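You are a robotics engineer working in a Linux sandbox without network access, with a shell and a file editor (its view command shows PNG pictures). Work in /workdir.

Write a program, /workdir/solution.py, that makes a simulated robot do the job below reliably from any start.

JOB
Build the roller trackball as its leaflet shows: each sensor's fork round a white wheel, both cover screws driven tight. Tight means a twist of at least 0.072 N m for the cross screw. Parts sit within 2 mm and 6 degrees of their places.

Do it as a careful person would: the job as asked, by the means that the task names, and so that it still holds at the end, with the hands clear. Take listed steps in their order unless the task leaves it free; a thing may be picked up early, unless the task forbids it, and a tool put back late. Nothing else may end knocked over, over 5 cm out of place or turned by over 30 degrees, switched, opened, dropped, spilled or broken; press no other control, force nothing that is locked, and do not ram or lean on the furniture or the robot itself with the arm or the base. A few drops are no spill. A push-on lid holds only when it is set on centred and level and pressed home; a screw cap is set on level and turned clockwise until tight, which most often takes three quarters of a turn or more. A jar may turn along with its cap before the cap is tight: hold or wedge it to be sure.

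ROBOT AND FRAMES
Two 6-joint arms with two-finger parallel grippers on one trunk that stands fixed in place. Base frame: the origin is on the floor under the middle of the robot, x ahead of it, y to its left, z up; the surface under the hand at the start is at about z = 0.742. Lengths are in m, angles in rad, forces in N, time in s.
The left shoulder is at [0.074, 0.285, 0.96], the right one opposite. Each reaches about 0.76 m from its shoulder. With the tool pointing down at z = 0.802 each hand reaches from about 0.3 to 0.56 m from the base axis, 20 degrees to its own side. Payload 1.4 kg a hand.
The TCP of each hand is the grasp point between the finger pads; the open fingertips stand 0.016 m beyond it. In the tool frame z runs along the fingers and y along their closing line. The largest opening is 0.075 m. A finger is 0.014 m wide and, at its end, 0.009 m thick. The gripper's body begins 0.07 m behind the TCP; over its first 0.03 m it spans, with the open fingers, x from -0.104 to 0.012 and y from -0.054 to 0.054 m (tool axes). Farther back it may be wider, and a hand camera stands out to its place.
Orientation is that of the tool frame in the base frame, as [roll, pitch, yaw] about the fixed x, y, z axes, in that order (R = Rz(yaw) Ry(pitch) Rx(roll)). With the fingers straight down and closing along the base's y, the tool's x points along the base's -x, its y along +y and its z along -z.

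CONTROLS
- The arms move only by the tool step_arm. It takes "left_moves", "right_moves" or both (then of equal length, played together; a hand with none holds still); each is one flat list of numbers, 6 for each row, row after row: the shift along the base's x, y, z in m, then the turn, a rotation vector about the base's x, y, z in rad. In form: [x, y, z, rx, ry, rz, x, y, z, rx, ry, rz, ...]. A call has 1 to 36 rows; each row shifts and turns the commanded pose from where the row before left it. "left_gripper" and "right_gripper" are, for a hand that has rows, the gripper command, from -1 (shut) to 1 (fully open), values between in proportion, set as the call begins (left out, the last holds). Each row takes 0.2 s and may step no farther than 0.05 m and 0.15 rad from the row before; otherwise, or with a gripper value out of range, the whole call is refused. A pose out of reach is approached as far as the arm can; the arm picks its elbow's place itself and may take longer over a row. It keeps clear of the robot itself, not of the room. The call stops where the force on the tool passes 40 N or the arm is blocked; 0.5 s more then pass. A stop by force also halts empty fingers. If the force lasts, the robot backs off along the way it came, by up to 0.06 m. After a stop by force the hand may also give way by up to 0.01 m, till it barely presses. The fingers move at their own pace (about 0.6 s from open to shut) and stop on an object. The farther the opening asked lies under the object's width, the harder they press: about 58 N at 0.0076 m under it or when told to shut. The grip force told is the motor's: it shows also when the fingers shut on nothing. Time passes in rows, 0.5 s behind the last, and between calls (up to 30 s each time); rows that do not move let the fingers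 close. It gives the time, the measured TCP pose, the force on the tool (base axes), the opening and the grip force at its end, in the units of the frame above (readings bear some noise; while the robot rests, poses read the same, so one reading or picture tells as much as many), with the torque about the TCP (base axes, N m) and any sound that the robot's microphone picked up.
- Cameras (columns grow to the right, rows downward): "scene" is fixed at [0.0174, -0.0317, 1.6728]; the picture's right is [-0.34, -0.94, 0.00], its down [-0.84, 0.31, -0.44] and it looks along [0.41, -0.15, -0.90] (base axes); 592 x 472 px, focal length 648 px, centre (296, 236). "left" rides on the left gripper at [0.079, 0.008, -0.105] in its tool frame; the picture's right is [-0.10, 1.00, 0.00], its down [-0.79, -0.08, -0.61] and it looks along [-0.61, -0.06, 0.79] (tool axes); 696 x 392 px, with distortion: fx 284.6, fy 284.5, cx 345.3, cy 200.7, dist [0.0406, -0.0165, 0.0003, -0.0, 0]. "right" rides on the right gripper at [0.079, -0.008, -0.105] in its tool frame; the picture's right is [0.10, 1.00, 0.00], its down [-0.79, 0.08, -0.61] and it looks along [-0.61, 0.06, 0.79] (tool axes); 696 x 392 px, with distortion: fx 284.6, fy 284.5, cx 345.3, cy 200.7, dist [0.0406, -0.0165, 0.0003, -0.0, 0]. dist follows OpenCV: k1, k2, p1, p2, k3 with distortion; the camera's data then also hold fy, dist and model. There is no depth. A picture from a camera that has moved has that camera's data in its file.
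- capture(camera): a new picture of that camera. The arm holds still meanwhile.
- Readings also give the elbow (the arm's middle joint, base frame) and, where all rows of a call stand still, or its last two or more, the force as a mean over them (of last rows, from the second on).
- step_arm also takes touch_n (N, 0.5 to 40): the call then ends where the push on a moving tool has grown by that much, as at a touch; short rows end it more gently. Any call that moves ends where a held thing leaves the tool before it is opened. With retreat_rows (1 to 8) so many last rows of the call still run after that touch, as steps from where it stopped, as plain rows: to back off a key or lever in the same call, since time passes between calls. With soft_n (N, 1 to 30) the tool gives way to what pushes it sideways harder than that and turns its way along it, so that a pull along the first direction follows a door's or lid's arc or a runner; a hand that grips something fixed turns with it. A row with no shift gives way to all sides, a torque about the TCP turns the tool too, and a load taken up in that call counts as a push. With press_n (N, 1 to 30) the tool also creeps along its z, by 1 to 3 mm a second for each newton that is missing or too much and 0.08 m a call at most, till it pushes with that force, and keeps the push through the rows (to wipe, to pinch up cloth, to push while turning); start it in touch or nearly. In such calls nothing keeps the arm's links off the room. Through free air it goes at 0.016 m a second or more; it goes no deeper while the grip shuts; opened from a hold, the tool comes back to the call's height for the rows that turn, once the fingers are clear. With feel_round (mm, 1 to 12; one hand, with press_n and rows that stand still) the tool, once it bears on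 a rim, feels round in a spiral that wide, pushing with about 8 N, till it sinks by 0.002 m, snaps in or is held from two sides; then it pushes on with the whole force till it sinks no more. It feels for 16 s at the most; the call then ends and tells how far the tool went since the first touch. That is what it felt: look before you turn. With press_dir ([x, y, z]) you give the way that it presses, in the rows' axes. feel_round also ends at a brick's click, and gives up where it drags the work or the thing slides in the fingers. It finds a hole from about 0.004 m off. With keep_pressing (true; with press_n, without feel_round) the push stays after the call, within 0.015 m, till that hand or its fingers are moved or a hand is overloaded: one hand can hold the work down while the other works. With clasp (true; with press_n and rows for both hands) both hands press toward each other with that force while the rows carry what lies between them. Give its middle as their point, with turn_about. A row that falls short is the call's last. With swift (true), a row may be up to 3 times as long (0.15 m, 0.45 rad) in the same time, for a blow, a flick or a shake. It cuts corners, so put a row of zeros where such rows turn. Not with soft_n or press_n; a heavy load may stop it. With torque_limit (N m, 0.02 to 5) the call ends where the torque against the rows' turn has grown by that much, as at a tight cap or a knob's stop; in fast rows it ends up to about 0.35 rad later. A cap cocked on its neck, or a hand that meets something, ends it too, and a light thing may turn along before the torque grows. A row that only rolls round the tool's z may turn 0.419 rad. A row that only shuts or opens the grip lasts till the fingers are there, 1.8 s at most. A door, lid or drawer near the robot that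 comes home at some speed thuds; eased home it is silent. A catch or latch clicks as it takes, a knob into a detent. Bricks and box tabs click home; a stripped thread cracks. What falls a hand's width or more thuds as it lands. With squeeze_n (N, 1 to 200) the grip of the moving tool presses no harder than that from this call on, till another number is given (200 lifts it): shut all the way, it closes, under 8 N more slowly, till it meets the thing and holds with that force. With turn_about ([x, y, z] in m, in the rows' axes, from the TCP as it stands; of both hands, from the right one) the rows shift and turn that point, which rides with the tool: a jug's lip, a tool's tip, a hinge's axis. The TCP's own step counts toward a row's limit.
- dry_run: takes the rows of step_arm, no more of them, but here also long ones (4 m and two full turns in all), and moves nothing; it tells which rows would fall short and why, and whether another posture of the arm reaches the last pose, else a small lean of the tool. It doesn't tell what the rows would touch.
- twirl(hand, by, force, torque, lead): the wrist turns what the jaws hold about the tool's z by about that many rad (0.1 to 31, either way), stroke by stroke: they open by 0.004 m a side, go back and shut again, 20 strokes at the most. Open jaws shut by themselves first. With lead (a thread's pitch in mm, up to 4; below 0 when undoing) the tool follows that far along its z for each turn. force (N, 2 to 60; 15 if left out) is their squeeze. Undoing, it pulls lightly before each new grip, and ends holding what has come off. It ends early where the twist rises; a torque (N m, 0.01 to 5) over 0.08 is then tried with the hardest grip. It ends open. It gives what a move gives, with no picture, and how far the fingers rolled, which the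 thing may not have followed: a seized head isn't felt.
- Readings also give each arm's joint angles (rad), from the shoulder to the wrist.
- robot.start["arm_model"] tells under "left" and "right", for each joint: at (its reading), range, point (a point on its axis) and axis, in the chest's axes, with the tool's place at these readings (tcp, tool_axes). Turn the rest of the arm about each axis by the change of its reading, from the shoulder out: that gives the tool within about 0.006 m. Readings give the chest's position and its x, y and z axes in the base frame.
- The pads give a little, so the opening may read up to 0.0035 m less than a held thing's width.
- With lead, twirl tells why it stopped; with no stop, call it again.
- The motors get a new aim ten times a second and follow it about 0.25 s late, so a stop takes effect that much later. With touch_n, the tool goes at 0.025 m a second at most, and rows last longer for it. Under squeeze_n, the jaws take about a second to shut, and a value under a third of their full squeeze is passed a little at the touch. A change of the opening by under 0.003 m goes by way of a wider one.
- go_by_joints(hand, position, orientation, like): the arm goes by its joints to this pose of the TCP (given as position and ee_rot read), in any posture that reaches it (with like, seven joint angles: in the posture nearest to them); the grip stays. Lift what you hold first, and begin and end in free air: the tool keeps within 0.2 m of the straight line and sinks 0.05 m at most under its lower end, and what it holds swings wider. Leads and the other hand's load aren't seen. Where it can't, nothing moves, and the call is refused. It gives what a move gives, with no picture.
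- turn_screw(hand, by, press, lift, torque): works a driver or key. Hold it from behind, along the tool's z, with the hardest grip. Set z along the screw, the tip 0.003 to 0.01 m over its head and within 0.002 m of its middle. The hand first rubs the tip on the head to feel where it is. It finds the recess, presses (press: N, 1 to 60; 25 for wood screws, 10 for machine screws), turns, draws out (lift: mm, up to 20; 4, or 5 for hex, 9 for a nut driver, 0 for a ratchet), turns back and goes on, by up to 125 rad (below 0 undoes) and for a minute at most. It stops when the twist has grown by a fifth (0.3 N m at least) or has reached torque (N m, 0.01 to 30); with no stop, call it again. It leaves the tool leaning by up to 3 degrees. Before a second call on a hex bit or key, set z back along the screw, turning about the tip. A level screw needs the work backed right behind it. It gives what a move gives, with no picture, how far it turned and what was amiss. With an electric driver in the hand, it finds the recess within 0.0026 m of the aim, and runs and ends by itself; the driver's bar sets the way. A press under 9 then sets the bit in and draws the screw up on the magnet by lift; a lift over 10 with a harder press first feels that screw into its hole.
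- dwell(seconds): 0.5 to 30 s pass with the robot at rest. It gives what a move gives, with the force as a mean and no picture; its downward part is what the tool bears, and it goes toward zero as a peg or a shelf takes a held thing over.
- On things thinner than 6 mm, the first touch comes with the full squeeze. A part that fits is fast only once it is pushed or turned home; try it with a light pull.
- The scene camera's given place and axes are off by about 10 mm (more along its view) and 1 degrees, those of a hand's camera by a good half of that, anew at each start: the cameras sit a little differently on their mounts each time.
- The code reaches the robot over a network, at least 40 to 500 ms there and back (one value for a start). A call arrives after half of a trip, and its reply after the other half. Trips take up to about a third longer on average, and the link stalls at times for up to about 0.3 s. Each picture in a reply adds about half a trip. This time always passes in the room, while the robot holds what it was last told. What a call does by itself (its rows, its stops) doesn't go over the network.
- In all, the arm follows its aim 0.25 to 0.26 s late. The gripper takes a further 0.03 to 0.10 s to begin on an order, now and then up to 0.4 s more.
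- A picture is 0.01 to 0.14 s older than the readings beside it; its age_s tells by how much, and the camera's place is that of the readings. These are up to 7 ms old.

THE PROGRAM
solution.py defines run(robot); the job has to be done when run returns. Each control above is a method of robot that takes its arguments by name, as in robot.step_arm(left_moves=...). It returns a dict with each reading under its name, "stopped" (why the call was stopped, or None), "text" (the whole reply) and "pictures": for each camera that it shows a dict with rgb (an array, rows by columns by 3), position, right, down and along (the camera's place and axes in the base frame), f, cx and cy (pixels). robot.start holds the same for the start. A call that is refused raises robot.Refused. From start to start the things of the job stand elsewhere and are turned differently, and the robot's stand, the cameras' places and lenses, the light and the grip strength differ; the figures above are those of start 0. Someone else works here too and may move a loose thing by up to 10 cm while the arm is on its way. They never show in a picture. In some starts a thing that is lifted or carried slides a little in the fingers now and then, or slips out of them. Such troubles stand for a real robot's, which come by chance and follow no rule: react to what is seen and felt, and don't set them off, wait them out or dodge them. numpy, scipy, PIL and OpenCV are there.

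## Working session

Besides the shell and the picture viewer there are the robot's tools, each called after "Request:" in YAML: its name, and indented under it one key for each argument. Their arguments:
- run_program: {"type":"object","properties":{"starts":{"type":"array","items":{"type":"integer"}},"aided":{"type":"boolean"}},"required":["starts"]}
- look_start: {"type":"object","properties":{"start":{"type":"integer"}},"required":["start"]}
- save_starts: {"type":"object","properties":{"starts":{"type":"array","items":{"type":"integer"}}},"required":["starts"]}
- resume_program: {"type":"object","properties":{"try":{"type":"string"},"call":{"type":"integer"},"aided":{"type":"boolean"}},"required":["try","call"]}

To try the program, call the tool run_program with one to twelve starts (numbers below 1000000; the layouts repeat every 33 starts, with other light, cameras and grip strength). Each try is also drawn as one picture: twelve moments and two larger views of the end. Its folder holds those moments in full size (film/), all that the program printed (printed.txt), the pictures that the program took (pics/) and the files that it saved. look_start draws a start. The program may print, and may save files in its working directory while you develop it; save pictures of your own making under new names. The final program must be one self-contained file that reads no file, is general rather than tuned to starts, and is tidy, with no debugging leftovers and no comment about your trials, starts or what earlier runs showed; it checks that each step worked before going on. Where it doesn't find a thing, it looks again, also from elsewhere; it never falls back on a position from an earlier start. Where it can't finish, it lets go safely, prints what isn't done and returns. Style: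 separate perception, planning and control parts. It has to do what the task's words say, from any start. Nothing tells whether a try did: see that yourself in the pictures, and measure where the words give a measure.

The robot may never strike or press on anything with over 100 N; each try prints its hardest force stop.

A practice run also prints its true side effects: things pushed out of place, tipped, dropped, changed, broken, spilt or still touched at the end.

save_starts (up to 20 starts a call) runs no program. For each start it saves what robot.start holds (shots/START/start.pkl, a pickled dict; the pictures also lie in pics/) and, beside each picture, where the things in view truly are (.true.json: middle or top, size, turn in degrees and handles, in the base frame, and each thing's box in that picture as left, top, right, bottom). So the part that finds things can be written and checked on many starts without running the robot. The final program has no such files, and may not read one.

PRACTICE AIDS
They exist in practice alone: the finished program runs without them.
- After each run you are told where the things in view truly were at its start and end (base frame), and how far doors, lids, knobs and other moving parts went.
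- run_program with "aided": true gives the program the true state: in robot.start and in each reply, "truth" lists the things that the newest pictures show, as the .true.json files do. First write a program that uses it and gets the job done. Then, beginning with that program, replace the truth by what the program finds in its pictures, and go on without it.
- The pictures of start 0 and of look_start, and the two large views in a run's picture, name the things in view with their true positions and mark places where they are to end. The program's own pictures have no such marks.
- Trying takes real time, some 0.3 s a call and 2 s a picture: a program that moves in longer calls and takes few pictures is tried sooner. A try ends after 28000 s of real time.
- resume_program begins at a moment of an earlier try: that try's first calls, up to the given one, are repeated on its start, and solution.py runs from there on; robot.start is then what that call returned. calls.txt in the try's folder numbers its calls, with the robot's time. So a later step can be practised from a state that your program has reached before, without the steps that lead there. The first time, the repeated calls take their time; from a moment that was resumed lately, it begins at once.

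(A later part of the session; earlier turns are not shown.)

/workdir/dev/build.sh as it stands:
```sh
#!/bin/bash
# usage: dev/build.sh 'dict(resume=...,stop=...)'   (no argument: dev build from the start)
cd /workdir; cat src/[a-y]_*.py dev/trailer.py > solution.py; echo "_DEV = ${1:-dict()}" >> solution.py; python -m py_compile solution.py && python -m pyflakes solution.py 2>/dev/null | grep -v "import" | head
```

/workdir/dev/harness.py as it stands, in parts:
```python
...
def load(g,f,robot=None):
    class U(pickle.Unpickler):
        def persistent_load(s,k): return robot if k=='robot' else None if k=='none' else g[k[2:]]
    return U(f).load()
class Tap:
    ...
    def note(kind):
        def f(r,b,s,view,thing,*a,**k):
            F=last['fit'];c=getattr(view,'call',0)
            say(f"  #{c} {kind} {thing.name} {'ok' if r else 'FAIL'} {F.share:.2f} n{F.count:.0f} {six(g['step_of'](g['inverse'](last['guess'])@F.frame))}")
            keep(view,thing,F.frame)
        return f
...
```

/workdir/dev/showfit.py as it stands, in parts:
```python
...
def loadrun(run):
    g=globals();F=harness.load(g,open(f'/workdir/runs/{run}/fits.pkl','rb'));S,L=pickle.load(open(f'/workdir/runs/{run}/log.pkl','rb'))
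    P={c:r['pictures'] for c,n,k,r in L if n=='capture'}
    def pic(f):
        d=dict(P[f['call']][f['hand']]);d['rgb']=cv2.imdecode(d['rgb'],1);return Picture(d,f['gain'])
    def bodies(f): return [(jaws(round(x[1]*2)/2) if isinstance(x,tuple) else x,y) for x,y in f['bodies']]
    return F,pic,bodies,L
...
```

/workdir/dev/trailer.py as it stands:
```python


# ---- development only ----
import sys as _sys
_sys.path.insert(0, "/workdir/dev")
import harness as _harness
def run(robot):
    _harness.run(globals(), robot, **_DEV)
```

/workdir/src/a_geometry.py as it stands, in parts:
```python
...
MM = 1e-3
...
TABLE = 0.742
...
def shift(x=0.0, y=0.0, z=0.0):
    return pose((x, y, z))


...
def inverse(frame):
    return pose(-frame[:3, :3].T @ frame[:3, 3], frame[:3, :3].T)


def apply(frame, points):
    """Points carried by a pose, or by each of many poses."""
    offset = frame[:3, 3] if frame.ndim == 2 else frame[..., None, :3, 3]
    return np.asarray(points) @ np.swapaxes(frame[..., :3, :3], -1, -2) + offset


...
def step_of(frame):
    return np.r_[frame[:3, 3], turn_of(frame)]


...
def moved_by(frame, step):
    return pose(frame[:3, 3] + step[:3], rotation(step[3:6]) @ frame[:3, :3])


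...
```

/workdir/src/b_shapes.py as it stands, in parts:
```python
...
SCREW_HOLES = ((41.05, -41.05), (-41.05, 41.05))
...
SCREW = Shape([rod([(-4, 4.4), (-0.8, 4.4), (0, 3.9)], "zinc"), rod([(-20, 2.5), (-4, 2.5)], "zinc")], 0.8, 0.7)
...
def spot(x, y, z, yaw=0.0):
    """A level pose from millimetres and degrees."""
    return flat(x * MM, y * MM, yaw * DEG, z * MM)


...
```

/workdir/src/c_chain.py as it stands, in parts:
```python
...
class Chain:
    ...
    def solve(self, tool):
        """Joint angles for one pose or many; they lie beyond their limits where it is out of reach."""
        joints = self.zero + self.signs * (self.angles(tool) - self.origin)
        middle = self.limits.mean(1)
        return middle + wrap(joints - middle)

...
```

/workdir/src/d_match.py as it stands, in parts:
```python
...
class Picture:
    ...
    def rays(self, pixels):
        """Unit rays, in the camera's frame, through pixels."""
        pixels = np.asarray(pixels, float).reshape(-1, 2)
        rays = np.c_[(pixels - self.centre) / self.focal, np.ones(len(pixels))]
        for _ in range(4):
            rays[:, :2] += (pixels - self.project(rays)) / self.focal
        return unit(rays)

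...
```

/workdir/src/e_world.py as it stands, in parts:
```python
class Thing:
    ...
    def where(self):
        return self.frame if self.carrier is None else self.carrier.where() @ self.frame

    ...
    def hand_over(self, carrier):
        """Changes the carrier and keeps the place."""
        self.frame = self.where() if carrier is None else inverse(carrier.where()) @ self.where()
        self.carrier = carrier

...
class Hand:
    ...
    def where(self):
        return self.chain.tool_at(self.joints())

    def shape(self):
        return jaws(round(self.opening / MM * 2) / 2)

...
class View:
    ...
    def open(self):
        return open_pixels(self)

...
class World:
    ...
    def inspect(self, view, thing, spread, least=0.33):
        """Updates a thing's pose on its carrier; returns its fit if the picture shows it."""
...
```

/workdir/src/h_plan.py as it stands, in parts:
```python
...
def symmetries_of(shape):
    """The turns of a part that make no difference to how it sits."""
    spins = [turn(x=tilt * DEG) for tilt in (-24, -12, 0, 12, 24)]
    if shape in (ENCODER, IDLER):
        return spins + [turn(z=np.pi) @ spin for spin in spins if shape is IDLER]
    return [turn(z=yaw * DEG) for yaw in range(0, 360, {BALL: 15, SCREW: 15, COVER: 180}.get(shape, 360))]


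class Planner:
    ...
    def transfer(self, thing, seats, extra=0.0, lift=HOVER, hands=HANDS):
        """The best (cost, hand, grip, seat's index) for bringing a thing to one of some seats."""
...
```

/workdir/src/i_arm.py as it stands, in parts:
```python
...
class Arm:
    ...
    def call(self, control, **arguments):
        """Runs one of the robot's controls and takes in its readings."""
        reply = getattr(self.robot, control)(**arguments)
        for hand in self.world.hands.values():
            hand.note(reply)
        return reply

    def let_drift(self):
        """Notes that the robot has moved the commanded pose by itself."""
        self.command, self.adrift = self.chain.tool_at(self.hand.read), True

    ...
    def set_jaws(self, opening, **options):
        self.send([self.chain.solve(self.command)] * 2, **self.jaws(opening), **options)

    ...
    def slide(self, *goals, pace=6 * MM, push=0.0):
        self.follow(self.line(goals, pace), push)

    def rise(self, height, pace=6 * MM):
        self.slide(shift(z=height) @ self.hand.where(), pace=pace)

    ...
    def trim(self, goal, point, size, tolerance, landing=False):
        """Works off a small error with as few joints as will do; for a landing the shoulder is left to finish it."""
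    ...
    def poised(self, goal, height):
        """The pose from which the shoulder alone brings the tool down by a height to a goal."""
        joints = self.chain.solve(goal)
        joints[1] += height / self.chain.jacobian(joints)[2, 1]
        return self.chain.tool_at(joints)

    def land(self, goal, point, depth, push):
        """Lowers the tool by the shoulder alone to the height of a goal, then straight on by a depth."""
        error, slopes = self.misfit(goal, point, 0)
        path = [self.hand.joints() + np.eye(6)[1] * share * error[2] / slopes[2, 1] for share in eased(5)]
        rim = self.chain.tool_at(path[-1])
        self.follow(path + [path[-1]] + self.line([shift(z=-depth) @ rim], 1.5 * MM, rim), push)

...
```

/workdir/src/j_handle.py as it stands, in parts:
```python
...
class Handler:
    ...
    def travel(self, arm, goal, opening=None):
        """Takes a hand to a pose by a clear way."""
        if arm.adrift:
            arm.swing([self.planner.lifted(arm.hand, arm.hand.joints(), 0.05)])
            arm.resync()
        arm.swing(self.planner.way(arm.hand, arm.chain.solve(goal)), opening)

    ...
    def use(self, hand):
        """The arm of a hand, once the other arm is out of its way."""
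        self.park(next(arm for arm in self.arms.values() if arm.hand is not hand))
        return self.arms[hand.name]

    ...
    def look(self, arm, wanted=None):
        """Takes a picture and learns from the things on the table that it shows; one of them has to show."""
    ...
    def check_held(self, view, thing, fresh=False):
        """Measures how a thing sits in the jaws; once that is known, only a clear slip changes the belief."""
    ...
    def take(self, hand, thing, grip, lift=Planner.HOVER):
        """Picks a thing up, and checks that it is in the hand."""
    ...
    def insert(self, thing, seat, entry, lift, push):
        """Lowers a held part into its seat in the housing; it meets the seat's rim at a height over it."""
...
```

```bash
cd /workdir; cat runs/019_start4/trace.txt | cut -c1-260 | tail -120; cat dev/showfit.py dev/ed.py
```

```text
  #57 r move1 err [1.2 0.6 1.5 0.2 -0.2 0.1] at [487.8 -36.5 778.3]
  #58 r move1 err [0.7 0.4 1.6 0.0 -0.3 -0.1] at [487.4 -36.7 778.2]
  #59 r move1 err [0.7 -0.0 1.6 0.1 -0.2 0.1] at [487.4 -37.1 778.2]
  #60 r move1 err [0.5 0.2 1.4 0.1 -0.2 -0.0] at [487.1 -36.8 778. ]
  #61 r move1 err [0.6 -0.2 1.4 -0.1 -0.1 -0.0] at [487.2 -37.2 778. ]
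  #62 r move1 err [1.0 -0.6 1.5 0.0 -0.2 -0.1] at [487.6 -37.6 778.1]
  #63 r move1 err [-0.1 -1.4 0.3 -0.3 0.0 -0.1] at [486.6 -38.5 776.9]
  #64 r move1 err [0.2 -0.3 -0.1 -0.1 -0.1 0.1] at [486.9 -37.5 777. ]
  #65 jaws 0 -> 7.5 50.7N
  #66 r move9 err [0.8 0.1 -1.6 0.0 -0.0 -0.0] at [487.5 -37.2 810.4]
  #67 held screw 1 0.43 n19 -> [0.3 -0.1 0.2 -1.0 -0.6 0.0]
  #68 r move32 err [-1.2 -1.0 -2.7 0.4 0.6 0.0] at [ 416.2 -129.1  843.9]
  #69 obs driver ok 0.73 n194 [-0.6 0.7 2.9 0.2 -0.0 0.1]
  #69 obs housing ok 0.64 n520 [-0.3 1.8 -1.5 0.1 0.1 0.1]
  #69 held screw 1 1.22 n52 -> [-0.6 -0.0 -0.3 -0.6 -2.6 0.0]
  #70 r move7 err [-1.4 0.3 -1.4 0.3 0.4 0.0] at [ 417.  -127.   818.4]
  #71 obs driver ok 0.69 n168 [0.3 -0.4 0.6 -0.0 -0.1 0.1]
  #71 obs housing ok 0.56 n426 [-0.3 0.4 -0.3 0.0 0.1 -0.1]
  #71 held screw 1 0.92 n40 -> [0.0 0.0 -0.2 2.7 10.6 -0.0]
  #72 r move1 err [-0.3 -0.2 0.0 -0.1 0.2 -0.0] at [ 417.1 -125.   817.6]
  #73 r move1 err [-0.1 0.1 -0.0 0.1 0.0 0.0] at [ 417.4 -124.7  817.5]
  #74 r move1 err [-0.3 0.1 0.2 0.0 0.0 0.1] at [ 417.3 -124.6  817.7]
  #75 r move1 err [-0.1 0.1 0.0 -0.0 -0.1 -0.2] at [ 417.6 -124.5  817.8]
  #76 r move1 err [-0.0 0.1 0.2 -0.0 -0.1 -0.0] at [ 417.5 -124.6  818. ]
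  #77 r move1 err [0.0 -0.1 -0.0 -0.0 0.1 0.1] at [ 417.6 -124.7  818. ]
  #78 r move1 err [0.0 -0.1 0.0 -0.0 0.0 0.0] at [ 417.6 -124.8  818. ]
  #79 r move1 err [0.1 -0.1 0.0 -0.0 0.0 0.1] at [ 417.6 -124.9  818. ]
  #80 r move1 err [-0.0 0.2 -0.0 0.0 -0.0 0.1] at [ 417.6 -124.5  817.9]
  #81 r move1 err [-0.0 0.0 0.1 0.0 -0.0 -0.1] at [ 417.6 -124.5  818. ]
  #82 r move10 push err [0.3 -0.0 1.7 -0.0 0.1 0.0] at [ 417.5 -124.9  814.3]
landed [2.8 2.2 -2.0 -6.7 7.2 1.4]
  #83 obs driver ok 0.69 n167 [0.0 -0.2 0.3 0.0 -0.0 0.0]
  #83 obs housing ok 0.56 n418 [-0.2 0.4 -0.3 0.0 0.0 0.0]
seen [2.7 2.1 -1.9 -6.7 7.2 1.4]
  #84 r move5 push err [-0.1 0.2 5.7 -0.0 0.0 0.0] at [ 417.3 -124.8  814.1]
pushed [2.7 2.3 -2.2 -6.7 7.2 1.4]
  #85 obs driver ok 0.71 n170 [-0.1 -0.1 0.1 -0.0 0.0 0.0]
  #85 obs housing ok 0.55 n412 [-0.1 0.3 -0.2 0.0 0.0 -0.0]
seen [2.7 2.1 -2.0 -6.8 7.2 1.4]
  #86 jaws 0.017 -> 16.5 0.2N
  #87 r move9 err [-0.2 -0.3 0.1 0.0 -0.0 -0.0] at [ 418.6 -124.3  849.3]
  #88 obs driver ok 0.71 n203 [0.3 -0.1 0.7 0.0 -0.0 -0.0]
  #88 obs housing ok 0.69 n551 [-0.1 0.6 -0.5 0.1 0.1 0.0]
  #88 ins screw 1 FAIL 0.04 n2 [-0.5 0.6 0.0 0.3 0.2 0.0]
after [4.3 1.6 -2.1 -6.9 6.9 1.4]
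  take screw 2 right tool z [-0.0, -0.0, -1.0] x [-0.33, 0.94, -0.0]
  #90 r move34 err [0.8 0.2 -0.9 0.1 -0.2 -0.3] at [490.8 -79.1 811. ]
  #91 obs housing ok 0.72 n508 [-0.3 -1.1 -0.7 -0.2 0.2 -0.1]
  #91 obs rest ok 0.75 n253 [-0.2 0.3 0.5 0.1 -0.0 -0.0]
  #91 ins screw 2 ok 0.44 n20 [-0.5 -0.5 -0.3 -0.2 -0.1 -0.0]
  #92 r move9 err [-1.5 0.0 -0.9 -0.4 0.0 0.2] at [488.3 -78.8 775.7]
  #93 obs housing ok 0.64 n373 [-0.6 0.5 0.3 -0.1 0.1 0.2]
  #93 obs rest ok 0.75 n246 [-0.1 -0.1 0.2 0.0 -0.0 0.1]
  #93 ins screw 2 ok 0.81 n34 [0.4 0.5 0.0 0.2 -0.0 -0.0]
  #94 r move1 err [0.1 -0.4 -0.1 -0.2 -0.0 -0.1] at [490.4 -79.8 776.6]
  #95 r move1 err [-0.1 0.2 -0.0 -0.1 -0.0 0.1] at [490.2 -79.2 776.7]
  #96 jaws 0 -> 7.5 51.1N
  #97 r move9 err [0.4 -0.3 1.0 0.0 -0.1 -0.0] at [490.6 -79.5 812.7]
  #98 held screw 2 0.92 n41 -> [0.4 -0.2 0.4 -0.2 -1.2 0.0]
  #100 r move42 err [-0.4 1.2 -0.8 -0.1 0.4 0.2] at [329.7 -50.1 845.6]
  #101 obs driver FAIL 0.42 n156 [-1.7 -0.0 0.3 -0.1 0.1 0.3]
  #101 obs housing ok 0.74 n283 [-1.6 2.3 0.3 0.2 0.2 0.4]
  #101 held screw 2 1.17 n51
  #102 r move7 err [-1.4 -0.9 -1.2 -0.2 0.4 -0.1] at [329.7 -51.  818.7]
  #103 obs driver FAIL 0.51 n187 [0.0 -0.3 0.3 0.0 0.1 -0.1]
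  #103 obs housing ok 0.71 n253 [-0.5 -0.2 0.2 0.0 0.1 -0.0]
  #103 held screw 2 0.83 n36 -> [-0.4 -0.5 0.6 13.6 -13.7 -0.0]
  #104 r move1 err [-0.6 -0.1 0.2 -0.2 0.1 0.1] at [330.1 -56.5 820.1]
  #105 r move1 err [-0.4 0.0 -0.1 0.1 0.0 -0.1] at [330.4 -56.1 820.1]
  #106 r move1 err [-0.1 0.0 -0.0 0.1 0.1 0.0] at [330.7 -56.1 820.2]
  #107 r move1 err [-0.1 0.3 -0.0 0.0 -0.0 0.0] at [330.6 -55.7 820.2]
  #108 r move1 err [-0.2 0.3 -0.0 0.1 0.1 0.0] at [330.6 -55.7 820.3]
  #109 r move1 err [1.1 -0.8 0.2 -0.2 -0.2 -0.0] at [332.  -56.7 820.6]
  #110 r move1 err [0.8 -0.9 0.2 -0.1 -0.2 -0.2] at [331.7 -57.1 820.4]
  #111 r move1 err [-0.4 0.7 -0.2 0.2 0.2 0.2] at [330.5 -55.6 819.8]
  #112 r move1 err [-0.4 0.6 -0.2 0.1 0.1 0.2] at [330.5 -55.7 819.9]
  #113 r move1 err [0.0 -0.1 0.3 -0.0 -0.2 -0.0] at [330.9 -56.4 820.4]
  #114 r move1 err [-0.1 0.3 0.0 0.0 -0.0 0.0] at [330.9 -56.  820.4]
  #115 r move1 err [0.3 -0.1 -0.0 -0.0 0.0 0.0] at [331.1 -56.2 820.4]
  #116 r move10 push err [1.1 0.7 1.0 0.1 -0.1 -0.0] at [331.6 -56.3 815. ]
landed [-5.3 1.5 -1.8 -8.9 -15.2 1.4]
  #117 obs driver ok 0.55 n207 [1.0 -0.5 0.1 -0.0 -0.0 -0.1]
  #117 obs housing ok 0.65 n253 [0.0 0.1 -0.1 0.0 0.0 0.1]
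seen [-4.6 2.1 -1.8 -8.9 -15.3 1.5]
  #118 r move5 push err [-0.2 0.6 5.8 -0.0 -0.0 0.1] at [330.6 -55.4 814.9]
pushed [-4.0 1.9 -2.0 -8.9 -15.2 1.7]
  #119 obs driver ok 0.55 n211 [-0.2 0.2 0.3 0.0 0.0 0.0]
  #119 obs housing ok 0.66 n255 [-0.2 0.4 -0.3 -0.0 0.0 0.0]
seen [-4.5 1.9 -1.9 -8.9 -15.1 1.6]
#120 twirl: the grip shut on nothing {'time': 295.0, 'fingers rolled': 3.316, 'strokes': 2}
time: 295.0
left_position: [0.2512, 0.4213, 0.9789]
left_ee_rot: [-3.136, 0.014, -2.789]
left_force: [0.4, 0.4, -0.2]
left_mean force: [-0.15, -0.06, -0.12]
left_moment: [0.01, 0.04, -0.02]
left_width: 0.0746
left_finger_force: 0.1
left_joint angles: [-0.536, -0.021, 0.0, 1.848, 1.302, 1.562, -0.183]
left_elbow: [0.0726, 0.3084, 1.2217]
right_position: [0.3287, -0.0565, 0.8101]
right_ee_rot: [3.093, -0.072, -0.829]
right_force: [0.1, -0.4, 1.2]
right_mean force: [-0.18, -0.23, 0.42]
right_moment: [0.0, 0.04, 0.02]
right_width: 0.0
right_finger_force: 25.2
right_joint angles: [0.885, 0.583, 0.0, 1.789, 0.829, 1.634, -1.424]
right_elbow: [0.1671, -0.1689, 1.1819]
chest position: [0.0001, -0.0002, 0.9601]
chest axes: [[1.0, 0.0, 0.0], [0.0, 1.0, 0.0], [0.0, 0.0, 1.0]]
fingers rolled: 3.316
strokes: 2
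stopped: the grip shut on nothing
twirled [-5.3 4.6 -6.2 -8.4 -13.5 -5.0]
  #121 r move9 err [0.5 0.0 -4.0 0.2 -0.0 0.0] at [329.6 -57.5 841.7]
  #122 obs driver ok 0.60 n200 [-0.7 0.8 0.4 0.1 0.0 0.1]
  #122 obs housing ok 0.64 n258 [-0.6 -0.6 0.4 0.0 -0.1 -0.1]
  #122 ins screw 2 ok 0.57 n22 [-1.1 -7.3 -1.7 -1.0 -0.4 -0.1]
after [-6.7 -2.8 -7.1 -9.4 -13.9 -5.1]
"""usage: showfit.py run name call,call,... [scale]: draws fits of a run"""
import sys;sys.path.insert(0,'/workdir/dev')
from lib import *
import harness
def loadrun(run):
    g=globals();F=harness.load(g,open(f'/workdir/runs/{run}/fits.pkl','rb'));S,L=pickle.load(open(f'/workdir/runs/{run}/log.pkl','rb'))
    P={c:r['pictures'] for c,n,k,r in L if n=='capture'}
    def pic(f):
        d=dict(P[f['call']][f['hand']]);d['rgb']=cv2.imdecode(d['rgb'],1);return Picture(d,f['gain'])
    def bodies(f): return [(jaws(round(x[1]*2)/2) if isinstance(x,tuple) else x,y) for x,y in f['bodies']]
    return F,pic,bodies,L
def show(run,sel,scale=5,out='/workdir/tmp/v.png',pad=14,cols=4,plain=False):
    F,pic,bodies,L=loadrun(run);ims=[]
    for name,c in sel:
        for f in F:
            if f['call']==c and f['name'].startswith(name):
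                p=pic(f);px=p.project(apply(f['frame'],f['shape'].corners));roi=[*np.maximum(px.min(0)-pad,0).astype(int),*(px.max(0)+pad).astype(int)]
                s=min(scale,420/max(roi[2]-roi[0],roi[3]-roi[1]))
                for n in ((0,1) if plain else (1,)):
                    im=draw(p,[(f['shape'],f['frame'],f['up'])]+bodies(f),s,roi,show=n) if n else cv2.resize((255*np.clip(p.rgb[roi[1]:roi[3],roi[0]:roi[2],::-1],0,1)**.7).astype(np.uint8),None,fx=s,fy=s,interpolation=cv2.INTER_CUBIC)
                    cv2.putText(im,f'#{c}',(2,14),0,.5,(0,255,255),1);ims.append(im)
                break
    h=max(i.shape[0] for i in ims);w=max(i.shape[1] for i in ims);cols=min(cols,len(ims));rows=-(-len(ims)//cols);M=np.zeros((rows*h,cols*w,3),np.uint8)
    for k,i in enumerate(ims): M[k//cols*h:k//cols*h+i.shape[0],k%cols*w:k%cols*w+i.shape[1]]=i
    cv2.imwrite(out,M)
if __name__=='__main__':
    show(sys.argv[1],[(sys.argv[2],int(c)) for c in sys.argv[3].split(',')],plain=len(sys.argv)>4)
def sub(f,a,b,n=1):
    f='/workdir/src/'+f if '/' not in f else f
    s=open(f).read();assert s.count(a)==n,(f,a,s.count(a));open(f,'w').write(s.replace(a,b))
def between(f,a,b,new):
    f='/workdir/src/'+f if '/' not in f else f
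    s=open(f).read();i=s.index(a);j=s.index(b,i) if b else len(s);open(f,'w').write(s[:i]+new+s[j:])
def app(f,new): open('/workdir/src/'+f,'a').write(new)
```

```bash
cd /workdir; cat > tmp/x_screw.py <<'E'
housing=job.things['housing']
for k,hole in enumerate(SCREW_HOLES):
    part=job.things[f'screw {k+1}'];turns=np.array(symmetries_of(SCREW));seat=spot(*hole,64.8)
    plan=lambda:job.planner.transfer(part,housing.where()@seat@spot(0,0,-6)@turns,lift=.035)
    _,hand,grip,_=plan();job.take(hand,part,grip);arm=job.use(hand);seat=seat@turns[plan()[3]]
    goal=lambda h:shift(z=h)@housing.where()@seat@inverse(part.frame)
    rel=lambda:six(step_of(inverse(housing.where()@seat)@part.where()@shift(z=-.02))+[0,0,.02,0,0,0])
    job.travel(arm,goal(.03));job.check_held(job.look(arm,housing),part,fresh=True)
    tip=apply(part.frame,[0,0,-.02])
    for attempt in range(5):
        aside = spot(*(0.6 * np.sqrt(attempt) * np.array([np.cos(2.4 * attempt), np.sin(2.4 * attempt)])), 0)
        arm.slide(*[goal(8*MM)][:attempt==0],arm.poised(aside@goal(-1*MM),3.5*MM));job.look(arm,housing)
        arm.trim(aside@goal(-1*MM),tip,.005,.25*MM,landing=True);arm.land(aside@goal(-1*MM),tip,4*MM,1.);say('landed',rel())
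        job.look(arm,housing);say('seen',rel())
        z=(inverse(housing.where()@seat)@part.where())[2,3]
        if z<-3.2*MM: break
        arm.rise(5*MM)
    arm.slide(shift(z=-6*MM)@arm.hand.where(),pace=2*MM,push=3.);say('pushed',rel())
    job.look(arm,housing);say('seen',rel())
    arm.slide(shift(z=-3*MM)@arm.hand.where(),pace=2*MM,push=3.);say('pushed',rel())
    job.look(arm,housing);say('seen',rel())
    if k==1:
        r=arm.call('twirl',hand=arm.name,by=6.3,force=10,lead=0.8);arm.let_drift();say('twirled',rel())
    else: arm.set_jaws(grip.opening)
    part.hand_over(housing)
    arm.slide(shift(z=14*MM)@arm.hand.where(),shift(z=35*MM)@arm.hand.where())
    v=job.look(arm,housing);job.world.inspect(v,part,job.IN_SEAT*2,0.1);say('after',rel())
E
dev/build.sh 'dict(resume="/workdir/runs/017_start4/ck_9_48.pkl",extra="/workdir/tmp/x_screw.py")'
```

```text
(no output)
```

Request:
resume_program:
  try: "017_start4"
  call: 48

```text
start 4: the program ran to its end; ended at 312 s after 83 calls; force stops 0; side effects: none; picture: runs/020_start4/film.png
truly, at the start (base frame, m): trackball housing middle [0.375, -0.088, 0.762], turned 4.0 degrees; encoder roller middle [0.512, 0.114, 0.76], turned -86.0 degrees; encoder roller middle [0.515, 0.063, 0.76], turned -86.0 degrees; brass idler roller middle [0.513, 0.012, 0.76], turned -86.0 degrees; optical fork sensor middle [0.269, -0.303, 0.756], turned 30.0 degrees; optical fork sensor middle [0.515, -0.226, 0.756], turned 1.0 degrees; red ball middle [0.554, -0.054, 0.775], turned 94.0 degrees; trackball cover middle [0.381, -0.235, 0.757], turned -92.0 degrees; cross screw middle [0.488, -0.037, 0.758], turned 94.0 degrees; cross screw middle [0.491, -0.078, 0.758], turned 94.0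 degrees; red plug middle [0.303, 0.181, 0.748], turned -90.0 degrees; green plug middle [0.258, 0.181, 0.748], turned -90.0 degrees; blue plug middle [0.348, 0.181, 0.748], turned -90.0 degrees; white trackball middle [0.311, -0.368, 0.76], turned 123.0 degrees; yellow plug middle [0.393, 0.181, 0.748], turned -90.0 degrees; yellow parts tray middle [0.311, -0.368, 0.75], turned 123.0 degrees
truly, at the end (base frame, m): trackball housing middle [0.374, -0.088, 0.762], turned 5.0 degrees; encoder roller middle [0.512, 0.114, 0.76], turned -86.0 degrees; encoder roller middle [0.516, 0.063, 0.76], turned -86.0 degrees; brass idler roller middle [0.513, 0.012, 0.76], turned -86.0 degrees; optical fork sensor middle [0.269, -0.303, 0.756], turned 30.0 degrees; optical fork sensor middle [0.515, -0.226, 0.756], turned 1.0 degrees; red ball middle [0.554, -0.054, 0.775], turned 94.0 degrees; trackball cover middle [0.374, -0.088, 0.779], turned 4.0 degrees; cross screw middle [0.419, -0.126, 0.785], turned -89.0 degrees; cross screw middle [0.33, -0.05, 0.784], turned -46.0 degrees; blue screwdriver middle [0.332, 0.034, 0.757], turned 12.0 degrees; roller rest middle [0.525, 0.022, 0.751], turned -86.0 degrees; blue plug middle [0.348, 0.181, 0.748], turned -90.0 degrees; red plug middle [0.303, 0.181, 0.748], turned -90.0 degrees; yellow plug middle [0.393, 0.181, 0.748], turned -90.0 degrees; green plug middle [0.258, 0.181, 0.748], turned -90.0 degrees
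reached the end: 131 calls, 20 pictures, t 312, real 168
```

```bash
cd /workdir; cat runs/020_start4/trace.txt | cut -c1-200 | grep -v "move1 err" | grep -v "obs driver"
```

```text
  take screw 1 right tool z [-0.0, -0.0, -1.0] x [-0.56, 0.83, 0.0]
  #49 r move14 err [0.4 -0.2 1.0 -0.0 -0.1 0.2] at [487.9 -37.6 812.8]
  #50 obs housing ok 0.70 n568 [-0.4 -0.3 -0.6 -0.2 0.2 -0.1]
  #50 obs rest ok 0.75 n473 [-0.6 -0.0 0.8 0.2 0.1 0.1]
  #50 ins screw 1 ok 0.53 n24 [-0.3 0.1 -0.2 -0.0 0.1 0.0]
  #51 r move9 err [1.4 -0.1 3.4 0.0 -0.2 -0.2] at [488.7 -37.4 780. ]
  #52 obs housing ok 0.71 n494 [0.2 -1.0 -0.7 -0.1 0.1 -0.1]
  #52 obs rest ok 0.73 n441 [-0.6 0.2 1.1 0.1 0.1 0.0]
  #52 ins screw 1 ok 0.77 n31 [0.1 0.0 -0.4 0.1 0.1 0.0]
  #65 jaws 0 -> 7.6 50.9N
  #66 r move9 err [4.2 2.5 0.1 0.6 -1.0 0.1] at [489.7 -35.8 811.6]
  #67 held screw 1 0.59 n27 -> [-0.0 -0.1 0.0 -9.0 -2.1 0.0]
  #69 r move41 err [3.8 2.4 -0.9 0.8 -0.9 0.0] at [ 420.8 -126.8  845.1]
  #70 obs rest ok 0.73 n699 [-3.5 -1.8 0.3 -0.2 0.3 0.3]
  #70 obs housing ok 0.82 n721 [-0.2 0.9 -0.0 0.1 0.1 -0.1]
  #70 held screw 1 1.22 n54 -> [-0.1 0.1 0.0 0.9 -1.0 0.0]
  #71 r move7 err [3.8 2.2 -0.8 0.6 -0.5 -0.1] at [ 422.  -126.   817.7]
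  #72 obs rest ok 0.79 n796 [-0.6 0.1 0.1 -0.1 0.1 0.1]
  #72 obs housing ok 0.85 n698 [-0.2 0.1 0.1 0.1 0.1 -0.0]
  #85 r move10 push err [-1.2 -0.4 -3.1 0.0 -0.0 -0.0] at [ 415.6 -130.2  807.8]
landed [-0.3 0.9 -8.1 -0.6 -2.0 -7.0]
  #86 obs rest ok 0.84 n787 [0.1 0.6 -0.3 -0.1 0.1 -0.1]
  #86 obs housing ok 0.60 n488 [-0.3 0.1 0.4 0.0 0.1 -0.0]
seen [0.1 1.2 -8.1 -0.7 -2.0 -6.9]
  #87 r move5 push err [1.2 -0.1 2.3 0.2 -0.5 -0.1] at [ 416.5 -130.   804.2]
pushed [0.0 -0.2 -11.8 -1.2 -2.2 -7.0]
  #88 obs rest ok 0.85 n806 [0.5 0.4 -0.2 -0.0 0.0 -0.1]
  #88 obs housing ok 0.54 n439 [-0.1 -0.0 -0.1 0.0 0.0 -0.0]
seen [0.5 -0.1 -11.5 -1.2 -2.2 -6.9]
  #89 r move3 push err [-0.2 0.0 2.8 -0.1 -0.0 0.1] at [ 416.1 -129.6  804.2]
pushed [0.5 0.1 -11.7 -1.2 -2.1 -6.8]
  #90 obs rest ok 0.82 n757 [-0.4 -0.3 -0.2 -0.0 -0.0 0.1]
  #90 obs housing ok 0.53 n425 [-0.1 -0.2 0.0 0.0 0.0 0.0]
seen [0.5 -0.1 -11.7 -1.3 -2.1 -6.9]
  #91 jaws 0.017 -> 17.8 0.1N
  #92 r move9 err [-0.2 -0.3 -1.6 0.0 -0.2 0.0] at [ 418.8 -127.9  839.8]
  #93 obs rest ok 0.81 n835 [-1.0 0.1 0.6 0.0 0.1 0.1]
  #93 obs housing ok 0.62 n552 [-0.2 -0.7 0.4 -0.0 -0.0 0.0]
  #93 ins screw 1 ok 0.45 n19 [-3.5 -0.9 -1.0 0.3 0.4 0.0]
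after [-1.4 -3.8 -10.6 -1.7 -2.1 -6.8]
  take screw 2 right tool z [-0.0, -0.0, -1.0] x [-0.33, 0.94, -0.0]
  #95 r move41 err [3.6 1.8 0.9 0.4 -1.0 -0.1] at [494.8 -77.9 812.8]
  #96 obs housing ok 0.82 n580 [-0.9 -1.2 -0.7 -0.3 0.3 0.1]
  #96 obs rest ok 0.69 n231 [-0.2 0.6 0.8 0.1 0.2 -0.0]
  #96 ins screw 2 ok 0.46 n20 [-0.6 0.0 -0.3 0.0 0.0 0.0]
  #97 r move10 err [1.8 0.2 -0.6 -0.1 -0.6 0.1] at [493.1 -78.9 776. ]
  #98 obs housing ok 0.73 n412 [-0.4 0.2 -0.2 -0.1 0.1 0.1]
  #98 obs rest ok 0.68 n224 [-0.3 0.4 0.9 0.2 0.1 -0.0]
  #98 ins screw 2 ok 0.78 n32 [0.4 -0.0 0.1 0.2 -0.0 -0.1]
  #102 jaws 0 -> 7.4 51.2N
  #103 r move9 err [0.4 0.5 0.4 0.0 -0.1 0.1] at [492.  -79.4 812.4]
  #104 held screw 2 0.95 n43 -> [0.1 -0.0 0.2 -0.3 -1.9 0.0]
  #106 r move42 err [3.0 2.3 -0.9 0.4 -0.1 0.3] at [333.1 -49.4 845.5]
  #107 obs housing ok 0.71 n280 [-0.2 -0.3 -0.3 0.1 0.0 0.1]
  #107 held screw 2 1.20 n54 -> [-0.1 0.0 -0.0 -0.9 -1.2 0.0]
  #108 r move7 err [1.5 1.5 -0.0 0.3 -0.1 -0.1] at [332.5 -49.4 818.8]
  #109 obs housing ok 0.66 n253 [-0.7 1.7 -0.1 0.1 0.1 0.2]
  #115 r move10 push err [0.5 1.6 3.1 0.5 -0.4 0.1] at [330.6 -50.8 814.4]
landed [1.1 -1.6 -1.9 -0.9 -1.0 -2.7]
  #116 obs housing ok 0.67 n238 [-0.2 0.5 -0.1 -0.0 -0.0 0.1]
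seen [1.4 -1.5 -1.4 -0.9 -1.2 -2.6]
  #117 r move2 err [0.3 0.4 0.9 0.0 -0.0 -0.0] at [330.5 -50.2 820.8]
  #118 r move3 err [1.0 0.2 -1.0 0.3 -0.4 -0.2] at [331.3 -50.  817.8]
  #119 obs housing ok 0.67 n240 [-0.1 -0.4 -0.1 0.1 0.0 -0.0]
  #123 r move10 push err [0.3 -0.1 -1.8 0.0 0.0 -0.0] at [329.6 -51.6 809.5]
landed [0.5 -0.2 -6.8 -0.3 -0.2 -0.8]
  #124 obs housing ok 0.67 n239 [0.2 -0.1 -0.4 0.1 0.1 0.1]
seen [1.1 0.1 -6.7 -0.3 -0.1 -0.8]
  #125 r move5 push err [0.1 -0.3 -0.2 0.1 -0.2 -0.1] at [329.1 -51.6 803.4]
pushed [0.8 0.1 -12.9 -0.5 -0.1 -0.9]
  #126 obs housing ok 0.67 n235 [-0.2 0.0 -0.3 0.0 0.0 -0.1]
seen [0.8 -0.0 -12.7 -0.5 -0.1 -0.8]
  #127 r move3 push err [0.3 -0.1 2.9 -0.0 -0.0 -0.0] at [329.4 -51.6 803.5]
pushed [0.5 -0.2 -12.8 -0.5 -0.0 -0.8]
  #128 obs housing ok 0.67 n234 [0.0 0.0 -0.1 -0.0 0.0 0.0]
seen [0.8 -0.0 -12.7 -0.6 -0.1 -0.8]
#129 twirl: None {'time': 309.1, 'fingers rolled': 6.301, 'strokes': 3}
twirled [-9.2 -1.8 -13.7 -10.3 -5.9 -178.1]
  #130 r move9 err [-3.4 -3.4 1.3 0.1 -0.4 -0.4] at [329.9 -60.  838.6]
  #131 obs rest ok 0.72 n646 [0.0 -0.1 -0.1 0.0 0.0 -0.0]
  #131 obs housing ok 0.72 n637 [-0.4 -0.1 -0.5 0.1 -0.0 -0.1]
  #131 ins screw 2 ok 1.08 n41 [-5.9 -0.4 -1.2 -1.6 -0.1 0.1]
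after [-3.5 -0.7 -15.6 -10.5 -3.4 -178.1]
```

```bash
cd /workdir; cat > tmp/t20.py <<'E'
import sys;sys.path.insert(0,'/workdir/dev')
from showfit import *
run=sys.argv[1];a,b=int(sys.argv[2]),int(sys.argv[3]);hn=sys.argv[5] if len(sys.argv)>5 else 'right'
S,L=pickle.load(open(f'/workdir/runs/{run}/log.pkl','rb'))
job=harness.load(globals(),open(sys.argv[4],'rb'));arm=job.arms[hn];ch=arm.chain;cmd=arm.command
np.set_printoptions(precision=1,suppress=True,linewidth=200)
prev=arm.hand.read
for c,n,k,r in L:
    if n!='step_arm' or hn+'_moves' not in k: continue
    rows=np.array(k[hn+'_moves']).reshape(-1,6);C=[]
    for row in rows: cmd=moved_by(cmd,row);C.append(ch.solve(cmd))
    arm.hand.note(r);q=arm.hand.read
    if a<=c<=b: print(c,len(rows),'lead',(C[-2]-prev)*1e3,'moved',(q-prev)*1e3,'lag',(C[-2]-q)*1e3,'F',r[hn+'_force'])
    prev=q
E
OMP_NUM_THREADS=1 python tmp/t20.py 020_start4 49 87 runs/017_start4/ck_9_48.pkl
```

```text
49 17 lead [ -82.1  465.1 -720.3  280.5   19.7  981.4] moved [ -71.1  438.3 -707.4  270.8    7.6  966. ] lag [-10.9  26.8 -12.9   9.7  12.2  15.3] F [-0.1, -0.7, -0.8]
51 12 lead [  -1.2   65.4   90.2 -125.4  -14.6   18.3] moved [  -1.6   36.7   65.8 -102.6    0.     8.4] lag [  0.4  28.7  24.4 -22.8 -14.6   9.9] F [0.5, 0.1, 1.3]
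53 4 lead [ -1.2  -8.2  33.3 -32.1  -0.7 -18.2] moved [-0.7  0.3 -0.6  0.3 -0.  -5.7] lag [ -0.6  -8.5  33.9 -32.5  -0.7 -12.6] F [-1.5, -1.2, 0.5]
54 4 lead [ -1.2  -8.2  35.4 -33.6  -0.7  16. ] moved [ 0.3 -0.   0.  -0.   0.   2.3] lag [ -1.6  -8.2  35.4 -33.6  -0.7  13.7] F [-1.3, -0.4, 1.0]
55 4 lead [ -1.2  -8.2  37.5 -36.5  -0.7   0.1] moved [ 0.9  0.2  0.3 -0.6  0.   0.9] lag [ -2.1  -8.5  37.2 -35.9  -0.7  -0.8] F [-0.5, -0.7, 2.4]
56 4 lead [ -1.2  -8.2  38.4 -37.4  15.6   0.1] moved [-0.2 -0.4  0.5 -0.3  2.  -0.2] lag [ -1.   -7.8  37.9 -37.1  13.6   0.3] F [-0.3, 0.7, 1.9]
57 4 lead [ -1.2  -8.2  41.  -40.4  -0.5   0.1] moved [-0.1 -1.2 22.3 -6.5 -2.4 -0.2] lag [ -1.1  -7.   18.8 -33.9   1.9   0.3] F [-2.6, -1.1, 0.5]
58 4 lead [-19.7  -8.2   6.5 -44.  -37.2 -20.9] moved [ -7.2   2.1  -5.    2.2 -19.2  -5.4] lag [-12.5 -10.3  11.5 -46.3 -18.  -15.5] F [1.6, 0.4, 1.0]
59 4 lead [ -1.7  -8.2   6.5 -44.   -1.8  -1. ] moved [ 0.2  0.3 -0.5  0.3 -0.   0.2] lag [ -1.8  -8.5   7.  -44.2  -1.8  -1.1] F [1.4, 0.8, 0.1]
60 4 lead [ -1.7  -8.2   6.5 -46.9  -1.8 -17.8] moved [ 0.3 -1.4  2.7 -3.2 -0.2 -5.7] lag [ -1.9  -6.8   3.8 -43.7  -1.6 -12.2] F [-1.3, -0.9, 0.7]
61 4 lead [ -1.7  -8.2   6.5 -48.   14.5  17.1] moved [ 0.3 -0.1 -0.3 -0.   1.9  4.4] lag [ -2.   -8.2   6.8 -48.   12.5  12.7] F [0.8, 0.3, 0.5]
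62 4 lead [ -1.7  -8.2   6.5 -50.2  -1.8  -0.3] moved [-0.2  1.1 -2.2  1.1  0.  -0.2] lag [ -1.5  -9.3   8.6 -51.3  -1.8  -0.1] F [-1.7, -0.1, 0.1]
63 4 lead [ -1.7  -8.2   6.5 -52.   -1.8  -0.3] moved [-0.2 -2.5  4.5 -4.  -0.2 -0.1] lag [ -1.5  -5.7   2.  -48.   -1.6  -0.1] F [-1.6, -0.9, 1.1]
64 4 lead [ -1.7  -8.2   6.5 -53.7  -1.8  -0.3] moved [ 0.5  0.8 -1.6  0.8 -0.   0.5] lag [ -2.2  -9.    8.  -54.5  -1.8  -0.8] F [-0.3, 0.1, 0.2]
65 2 lead [ -2.2  -9.    8.  -35.3  -1.8  -0.8] moved [-0.2  0.4 -0.7 -1.6 -0.2 -0.1] lag [ -2.   -9.4   8.8 -33.6  -1.6  -0.7] F [-0.7, -0.7, 0.2]
66 12 lead [ -1.7 -81.5 -76.9  98.6  -1.8  -0.3] moved [  0.4 -37.  -68.8  86.7  -1.3  -1.2] lag [ -2.  -44.5  -8.1  11.9  -0.5   0.9] F [-0.4, -0.3, -1.5]
68 36 lead [  126.3  -721.9   976.2  -442.4    82.4 -2982.7] moved [  120.5  -701.9   977.7  -433.1    69.6 -3009.6] lag [  5.9 -20.   -1.5  -9.3  12.8  26.9] F [2.3, 0.8, 0.1]
69 8 lead [   7.9   66.9   77.5 -127.7   14.   -24.9] moved [  -1.6   49.1   58.6 -110.2   -1.2  -12.7] lag [  9.5  17.9  18.9 -17.5  15.2 -12.2] F [-0.9, -0.3, -0.9]
71 10 lead [ 22.1  84.7  40.3 -96.6  26.2  23.3] moved [ 10.5  72.6  11.8 -67.8   7.7  11.1] lag [ 11.6  12.1  28.5 -28.8  18.4  12.2] F [-0.1, 1.1, -0.8]
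73 4 lead [ -0.4  -8.5   7.9  21.4 -16.   -0.2] moved [ 0.5 -0.7  0.  12.7 -2.2  0.5] lag [ -0.9  -7.8   7.9   8.7 -13.8  -0.6] F [-0.4, 0.1, -0.5]
74 4 lead [-0.4 -8.5  7.9 12.4 17.9 -0.2] moved [-1.5  1.6 -0.9  3.2  1.7 -1.5] lag [  1.1 -10.1   8.8   9.2  16.1   1.4] F [0.6, -0.6, -0.5]
75 4 lead [ -0.4  -8.5   7.9 -15.7 -16.5  48.5] moved [-0.1 -0.1 -0.5 -2.2 -4.5 30.7] lag [ -0.3  -8.4   8.5 -13.6 -12.   17.7] F [0.2, -0.1, 0.0]
76 4 lead [ -0.4  -8.5   7.9 -15.7  18.8  37.8] moved [-0.3 -0.5  1.1 -4.6  1.9 24.5] lag [ -0.1  -8.    6.8 -11.2  16.9  13.2] F [-0.6, -0.2, -0.2]
77 4 lead [ -0.4  -8.5   7.9 -15.7   1.9  33.4] moved [-1.1 -0.5  0.  -0.9 -1.8 20.4] lag [  0.7  -8.    7.9 -14.8   3.7  13. ] F [-1.1, -0.1, -0.9]
78 4 lead [ -0.4  -8.5   7.9 -15.7   1.9  18.4] moved [-0.2 -0.2  0.4 -3.   0.7  2.6] lag [ -0.2  -8.3   7.5 -12.7   1.2  15.8] F [-0.4, 0.3, 0.0]
79 4 lead [ -0.4  -8.5   7.9 -15.7   1.9  33.2] moved [ 0.2  0.9 -1.8  1.5  0.3 21.5] lag [ -0.6  -9.5   9.7 -17.3   1.6  11.7] F [-0.7, 0.3, 0.1]
80 4 lead [ -0.4  -8.5   7.9 -15.7   1.9  13.9] moved [-0.4 -1.   2.  -3.   0.2 -0.5] lag [  0.   -7.5   6.  -12.8   1.7  14.4] F [-0.5, -0.1, 0.0]
81 4 lead [ -0.4  -8.5   7.9 -15.7   1.9  19.5] moved [ 1.  -0.1  0.1 -1.7  1.2  5.9] lag [ -1.4  -8.4   7.8 -14.1   0.7  13.6] F [0.8, 0.9, -0.4]
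82 4 lead [ -0.4  -8.5   7.9 -15.7   1.9  22.7] moved [-0.2 -0.1 -0.3 -0.4 -1.1 11.1] lag [ -0.2  -8.4   8.2 -15.3   3.   11.6] F [1.2, 0.1, -0.3]
83 4 lead [ -0.4  -8.5   7.9 -15.7  18.   15.7] moved [-0.7 -0.9  1.4 -1.6 -0.7  1.4] lag [  0.3  -7.6   6.6 -14.2  18.6  14.4] F [0.7, 0.6, 0.2]
84 4 lead [ -0.4  -8.5   7.9 -15.7   2.5  14.8] moved [-0.2  0.8 -0.9  0.2  0.4  2.8] lag [ -0.2  -9.3   8.8 -15.9   2.1  12. ] F [-0.2, 0.0, -0.5]
85 15 lead [ -0.4  34.9  32.  -48.6  -2.8   0.7] moved [  0.5  15.8  16.1 -27.9  -0.4   0.7] lag [ -0.9  19.1  15.9 -20.7  -2.4   0. ] F [-0.8, -1.1, -0.4]
87 10 lead [ -0.4  44.3  39.6 -48.9 -13.6   2.2] moved [ -1.4   5.7  10.3 -24.9   1.3   0.2] lag [  1.   38.6  29.3 -24.  -14.8   2. ] F [-2.2, 0.2, 4.3]
```

```bash
cd /workdir; cat > tmp/pics.py <<'E'
import sys,pickle,cv2,numpy as np
run=sys.argv[1];cs=[int(c) for c in sys.argv[2].split(',')];sc=float(sys.argv[3]) if len(sys.argv)>3 else 1
roi=[int(v) for v in sys.argv[4].split(',')] if len(sys.argv)>4 else None
S,L=pickle.load(open(f'/workdir/runs/{run}/log.pkl','rb'));ims=[]
for c,n,k,r in L:
    if c in cs and n=='capture':
        for p in r['pictures'].values():
            im=cv2.imdecode(p['rgb'],1)[...,::-1]
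            if roi: im=im[roi[1]:roi[3],roi[0]:roi[2]]
            im=cv2.resize((255*(im/255.)**.75).astype(np.uint8),None,fx=sc,fy=sc,interpolation=cv2.INTER_CUBIC);cv2.putText(im,f'#{c}',(2,14),0,.5,(0,255,255),1);ims.append(im)
h=max(i.shape[0] for i in ims);w=max(i.shape[1] for i in ims);cols=max(1,min(len(ims),1500//w));rows=-(-len(ims)//cols);M=np.zeros((rows*h,cols*w,3),np.uint8)
for k,i in enumerate(ims): M[k//cols*h:k//cols*h+i.shape[0],k%cols*w:k%cols*w+i.shape[1]]=i
cv2.imwrite('/workdir/tmp/v.png',M)
E
python tmp/pics.py 020_start4 52,98,93,131 1.0
```

```text
(no output)
```

View /workdir/tmp/v.png

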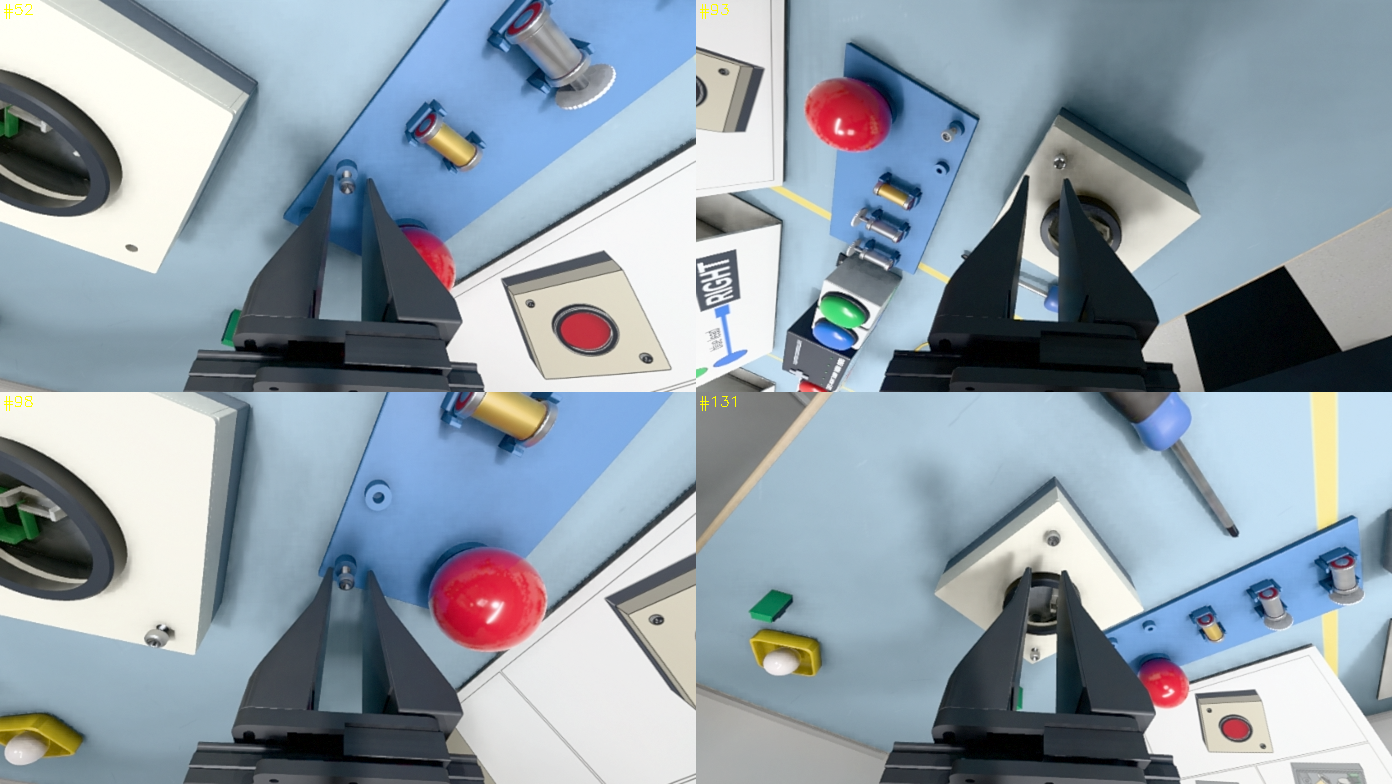

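```bash
cd /workdir; cat > tmp/t21.py <<'E'
import sys;sys.path.insert(0,'/workdir/dev')
from showfit import *
import json
np.set_printoptions(precision=1,suppress=True,linewidth=200)
F,pic,bodies,L=loadrun('020_start4')
job=harness.load(globals(),open('/workdir/runs/020_start4/ck_9_48.pkl','rb'))
f=[f for f in F if f['call']==52 and f['name']=='rest'][0];p=pic(f)
cam=job.things['rest'].where()@inverse(f['frame']);print('rest',job.things['rest'].where()[:3,3]*1e3)
for px in [(462,285),(560,222),(690,138)]:
    r=cam[:3,:3]@p.rays(px)[0];print('foot',(cam[:3,3]+r*(TABLE-cam[2,3])/r[2])*1e3)
tool=cam@inverse(job.world.hands['right'].mount);print(tool[:3,3]*1e3)
for c in [(-104,54,-70),(-104,-54,-70),(12,54,-70)]: print(apply(tool,np.array(c)*MM)*1e3)
print(apply(inverse(tool),job.things['ball'].where()[:3,3])*1e3)
print(json.load(open('/workdir/shots/4/pics/000_scene.true.json')))
E
OMP_NUM_THREADS=1 python tmp/t21.py | cut -c1-2500
```

```text
rest [523.6  20.9 742.2]
foot [638.7 -66.9 742. ]
foot [630.   19.1 742. ]
foot [622.6  93.6 742. ]
[488.6 -36.6 780.1]
[591.5 -92.4 850.2]
[ 502.1 -153.   850.1]
[526.5   3.6 850.1]
[-52.   43.2   7.3]
{'time_s': 0.0, 'things': [{'name': 'trackball housing', 'centre': [0.375, -0.088, 0.762], 'size': [0.112, 0.112, 0.041], 'yaw': 4.0, 'tilt': 0, 'foot_top_z': [0.742, 0.783], 'box': [218, 241, 299, 318]}, {'name': 'encoder roller', 'centre': [0.512, 0.114, 0.76], 'size': [0.021, 0.021, 0.044], 'yaw': -86.0, 'tilt': 90, 'foot_top_z': [0.749, 0.771], 'box': [119, 348, 149, 365]}, {'name': 'encoder roller', 'centre': [0.515, 0.063, 0.76], 'size': [0.021, 0.021, 0.044], 'yaw': -86.0, 'tilt': 90, 'foot_top_z': [0.749, 0.771], 'box': [132, 319, 161, 336]}, {'name': 'brass idler roller', 'centre': [0.513, 0.012, 0.76], 'size': [0.015, 0.015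, 0.032], 'yaw': -86.0, 'tilt': 90, 'foot_top_z': [0.752, 0.768], 'box': [151, 295, 172, 308]}, {'name': 'optical fork sensor', 'centre': [0.269, -0.303, 0.756], 'size': [0.016, 0.016, 0.028], 'yaw': 30.0, 'tilt': 0, 'foot_top_z': [0.742, 0.77], 'box': [350, 191, 361, 204]}, {'name': 'optical fork sensor', 'centre': [0.515, -0.226, 0.756], 'size': [0.016, 0.016, 0.028], 'yaw': 1.0, 'tilt': 0, 'foot_top_z': [0.742, 0.77], 'box': [210, 185, 221, 198]}, {'name': 'red ball', 'centre': [0.554, -0.054, 0.775], 'size': [0.051, 0.051, 0.051], 'yaw': 94.0, 'tilt': 0, 'foot_top_z': [0.75, 0.801], 'box': [140, 243, 170, 272]}, {'name': 'trackball cover', 'centre': [0.381, -0.235, 0.757], 'size': [0.112, 0.112, 0.031], 'yaw': -92.0, 'tilt': 0, 'foot_top_z': [0.742, 0.773], 'box': [245, 172, 324, 246]}, {'name': 'cross screw', 'centre': [0.488, -0.037, 0.758], 'size': [0.009, 0.009, 0.02], 'yaw': 94.0, 'tilt': 0, 'foot_top_z': [0.748, 0.768]}, {'name': 'cross screw', 'centre': [0.491, -0.078, 0.758], 'size': [0.009, 0.009, 0.02], 'yaw': 94.0, 'tilt': 0, 'foot_top_z': [0.748, 0.768]}, {'name': 'red plug', 'centre': [0.303, 0.181, 0.748], 'size': [0.012, 0.012, 0.05], 'yaw': -90.0, 'tilt': 90, 'foot_top_z': [0.742, 0.754], 'box': [231, 429, 245, 461]}, {'name': 'green plug', 'centre': [0.258, 0.181, 0.748], 'size': [0.012, 0.012, 0.05], 'yaw': -90.0, 'tilt': 90, 'foot_top_z': [0.742, 0.754], 'box': [258, 439, 272, 472]}, {'name': 'blue plug', 'centre': [0.348, 0.181, 0.748], 'size': [0.012, 0.012, 0.05], 'yaw': -90.0, 'tilt': 90, 'foot_top_z': [0.742, 0.754], 'box': [204, 419, 219, 451]}, {'name': 'white trackball', 'centre': [0.311, -0.368, 0.76], 'size': [0.028, 0.028, 0.028], 'yaw': 123.0, 'tilt': 0, 'foot_top_z': [0.746, 0.774], 'box': [337, 153, 352, 168]}, {'name': 'yellow plug',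 'centre': [0.393, 0.181, 0.748], 'size': [0.012, 0.012, 0
```

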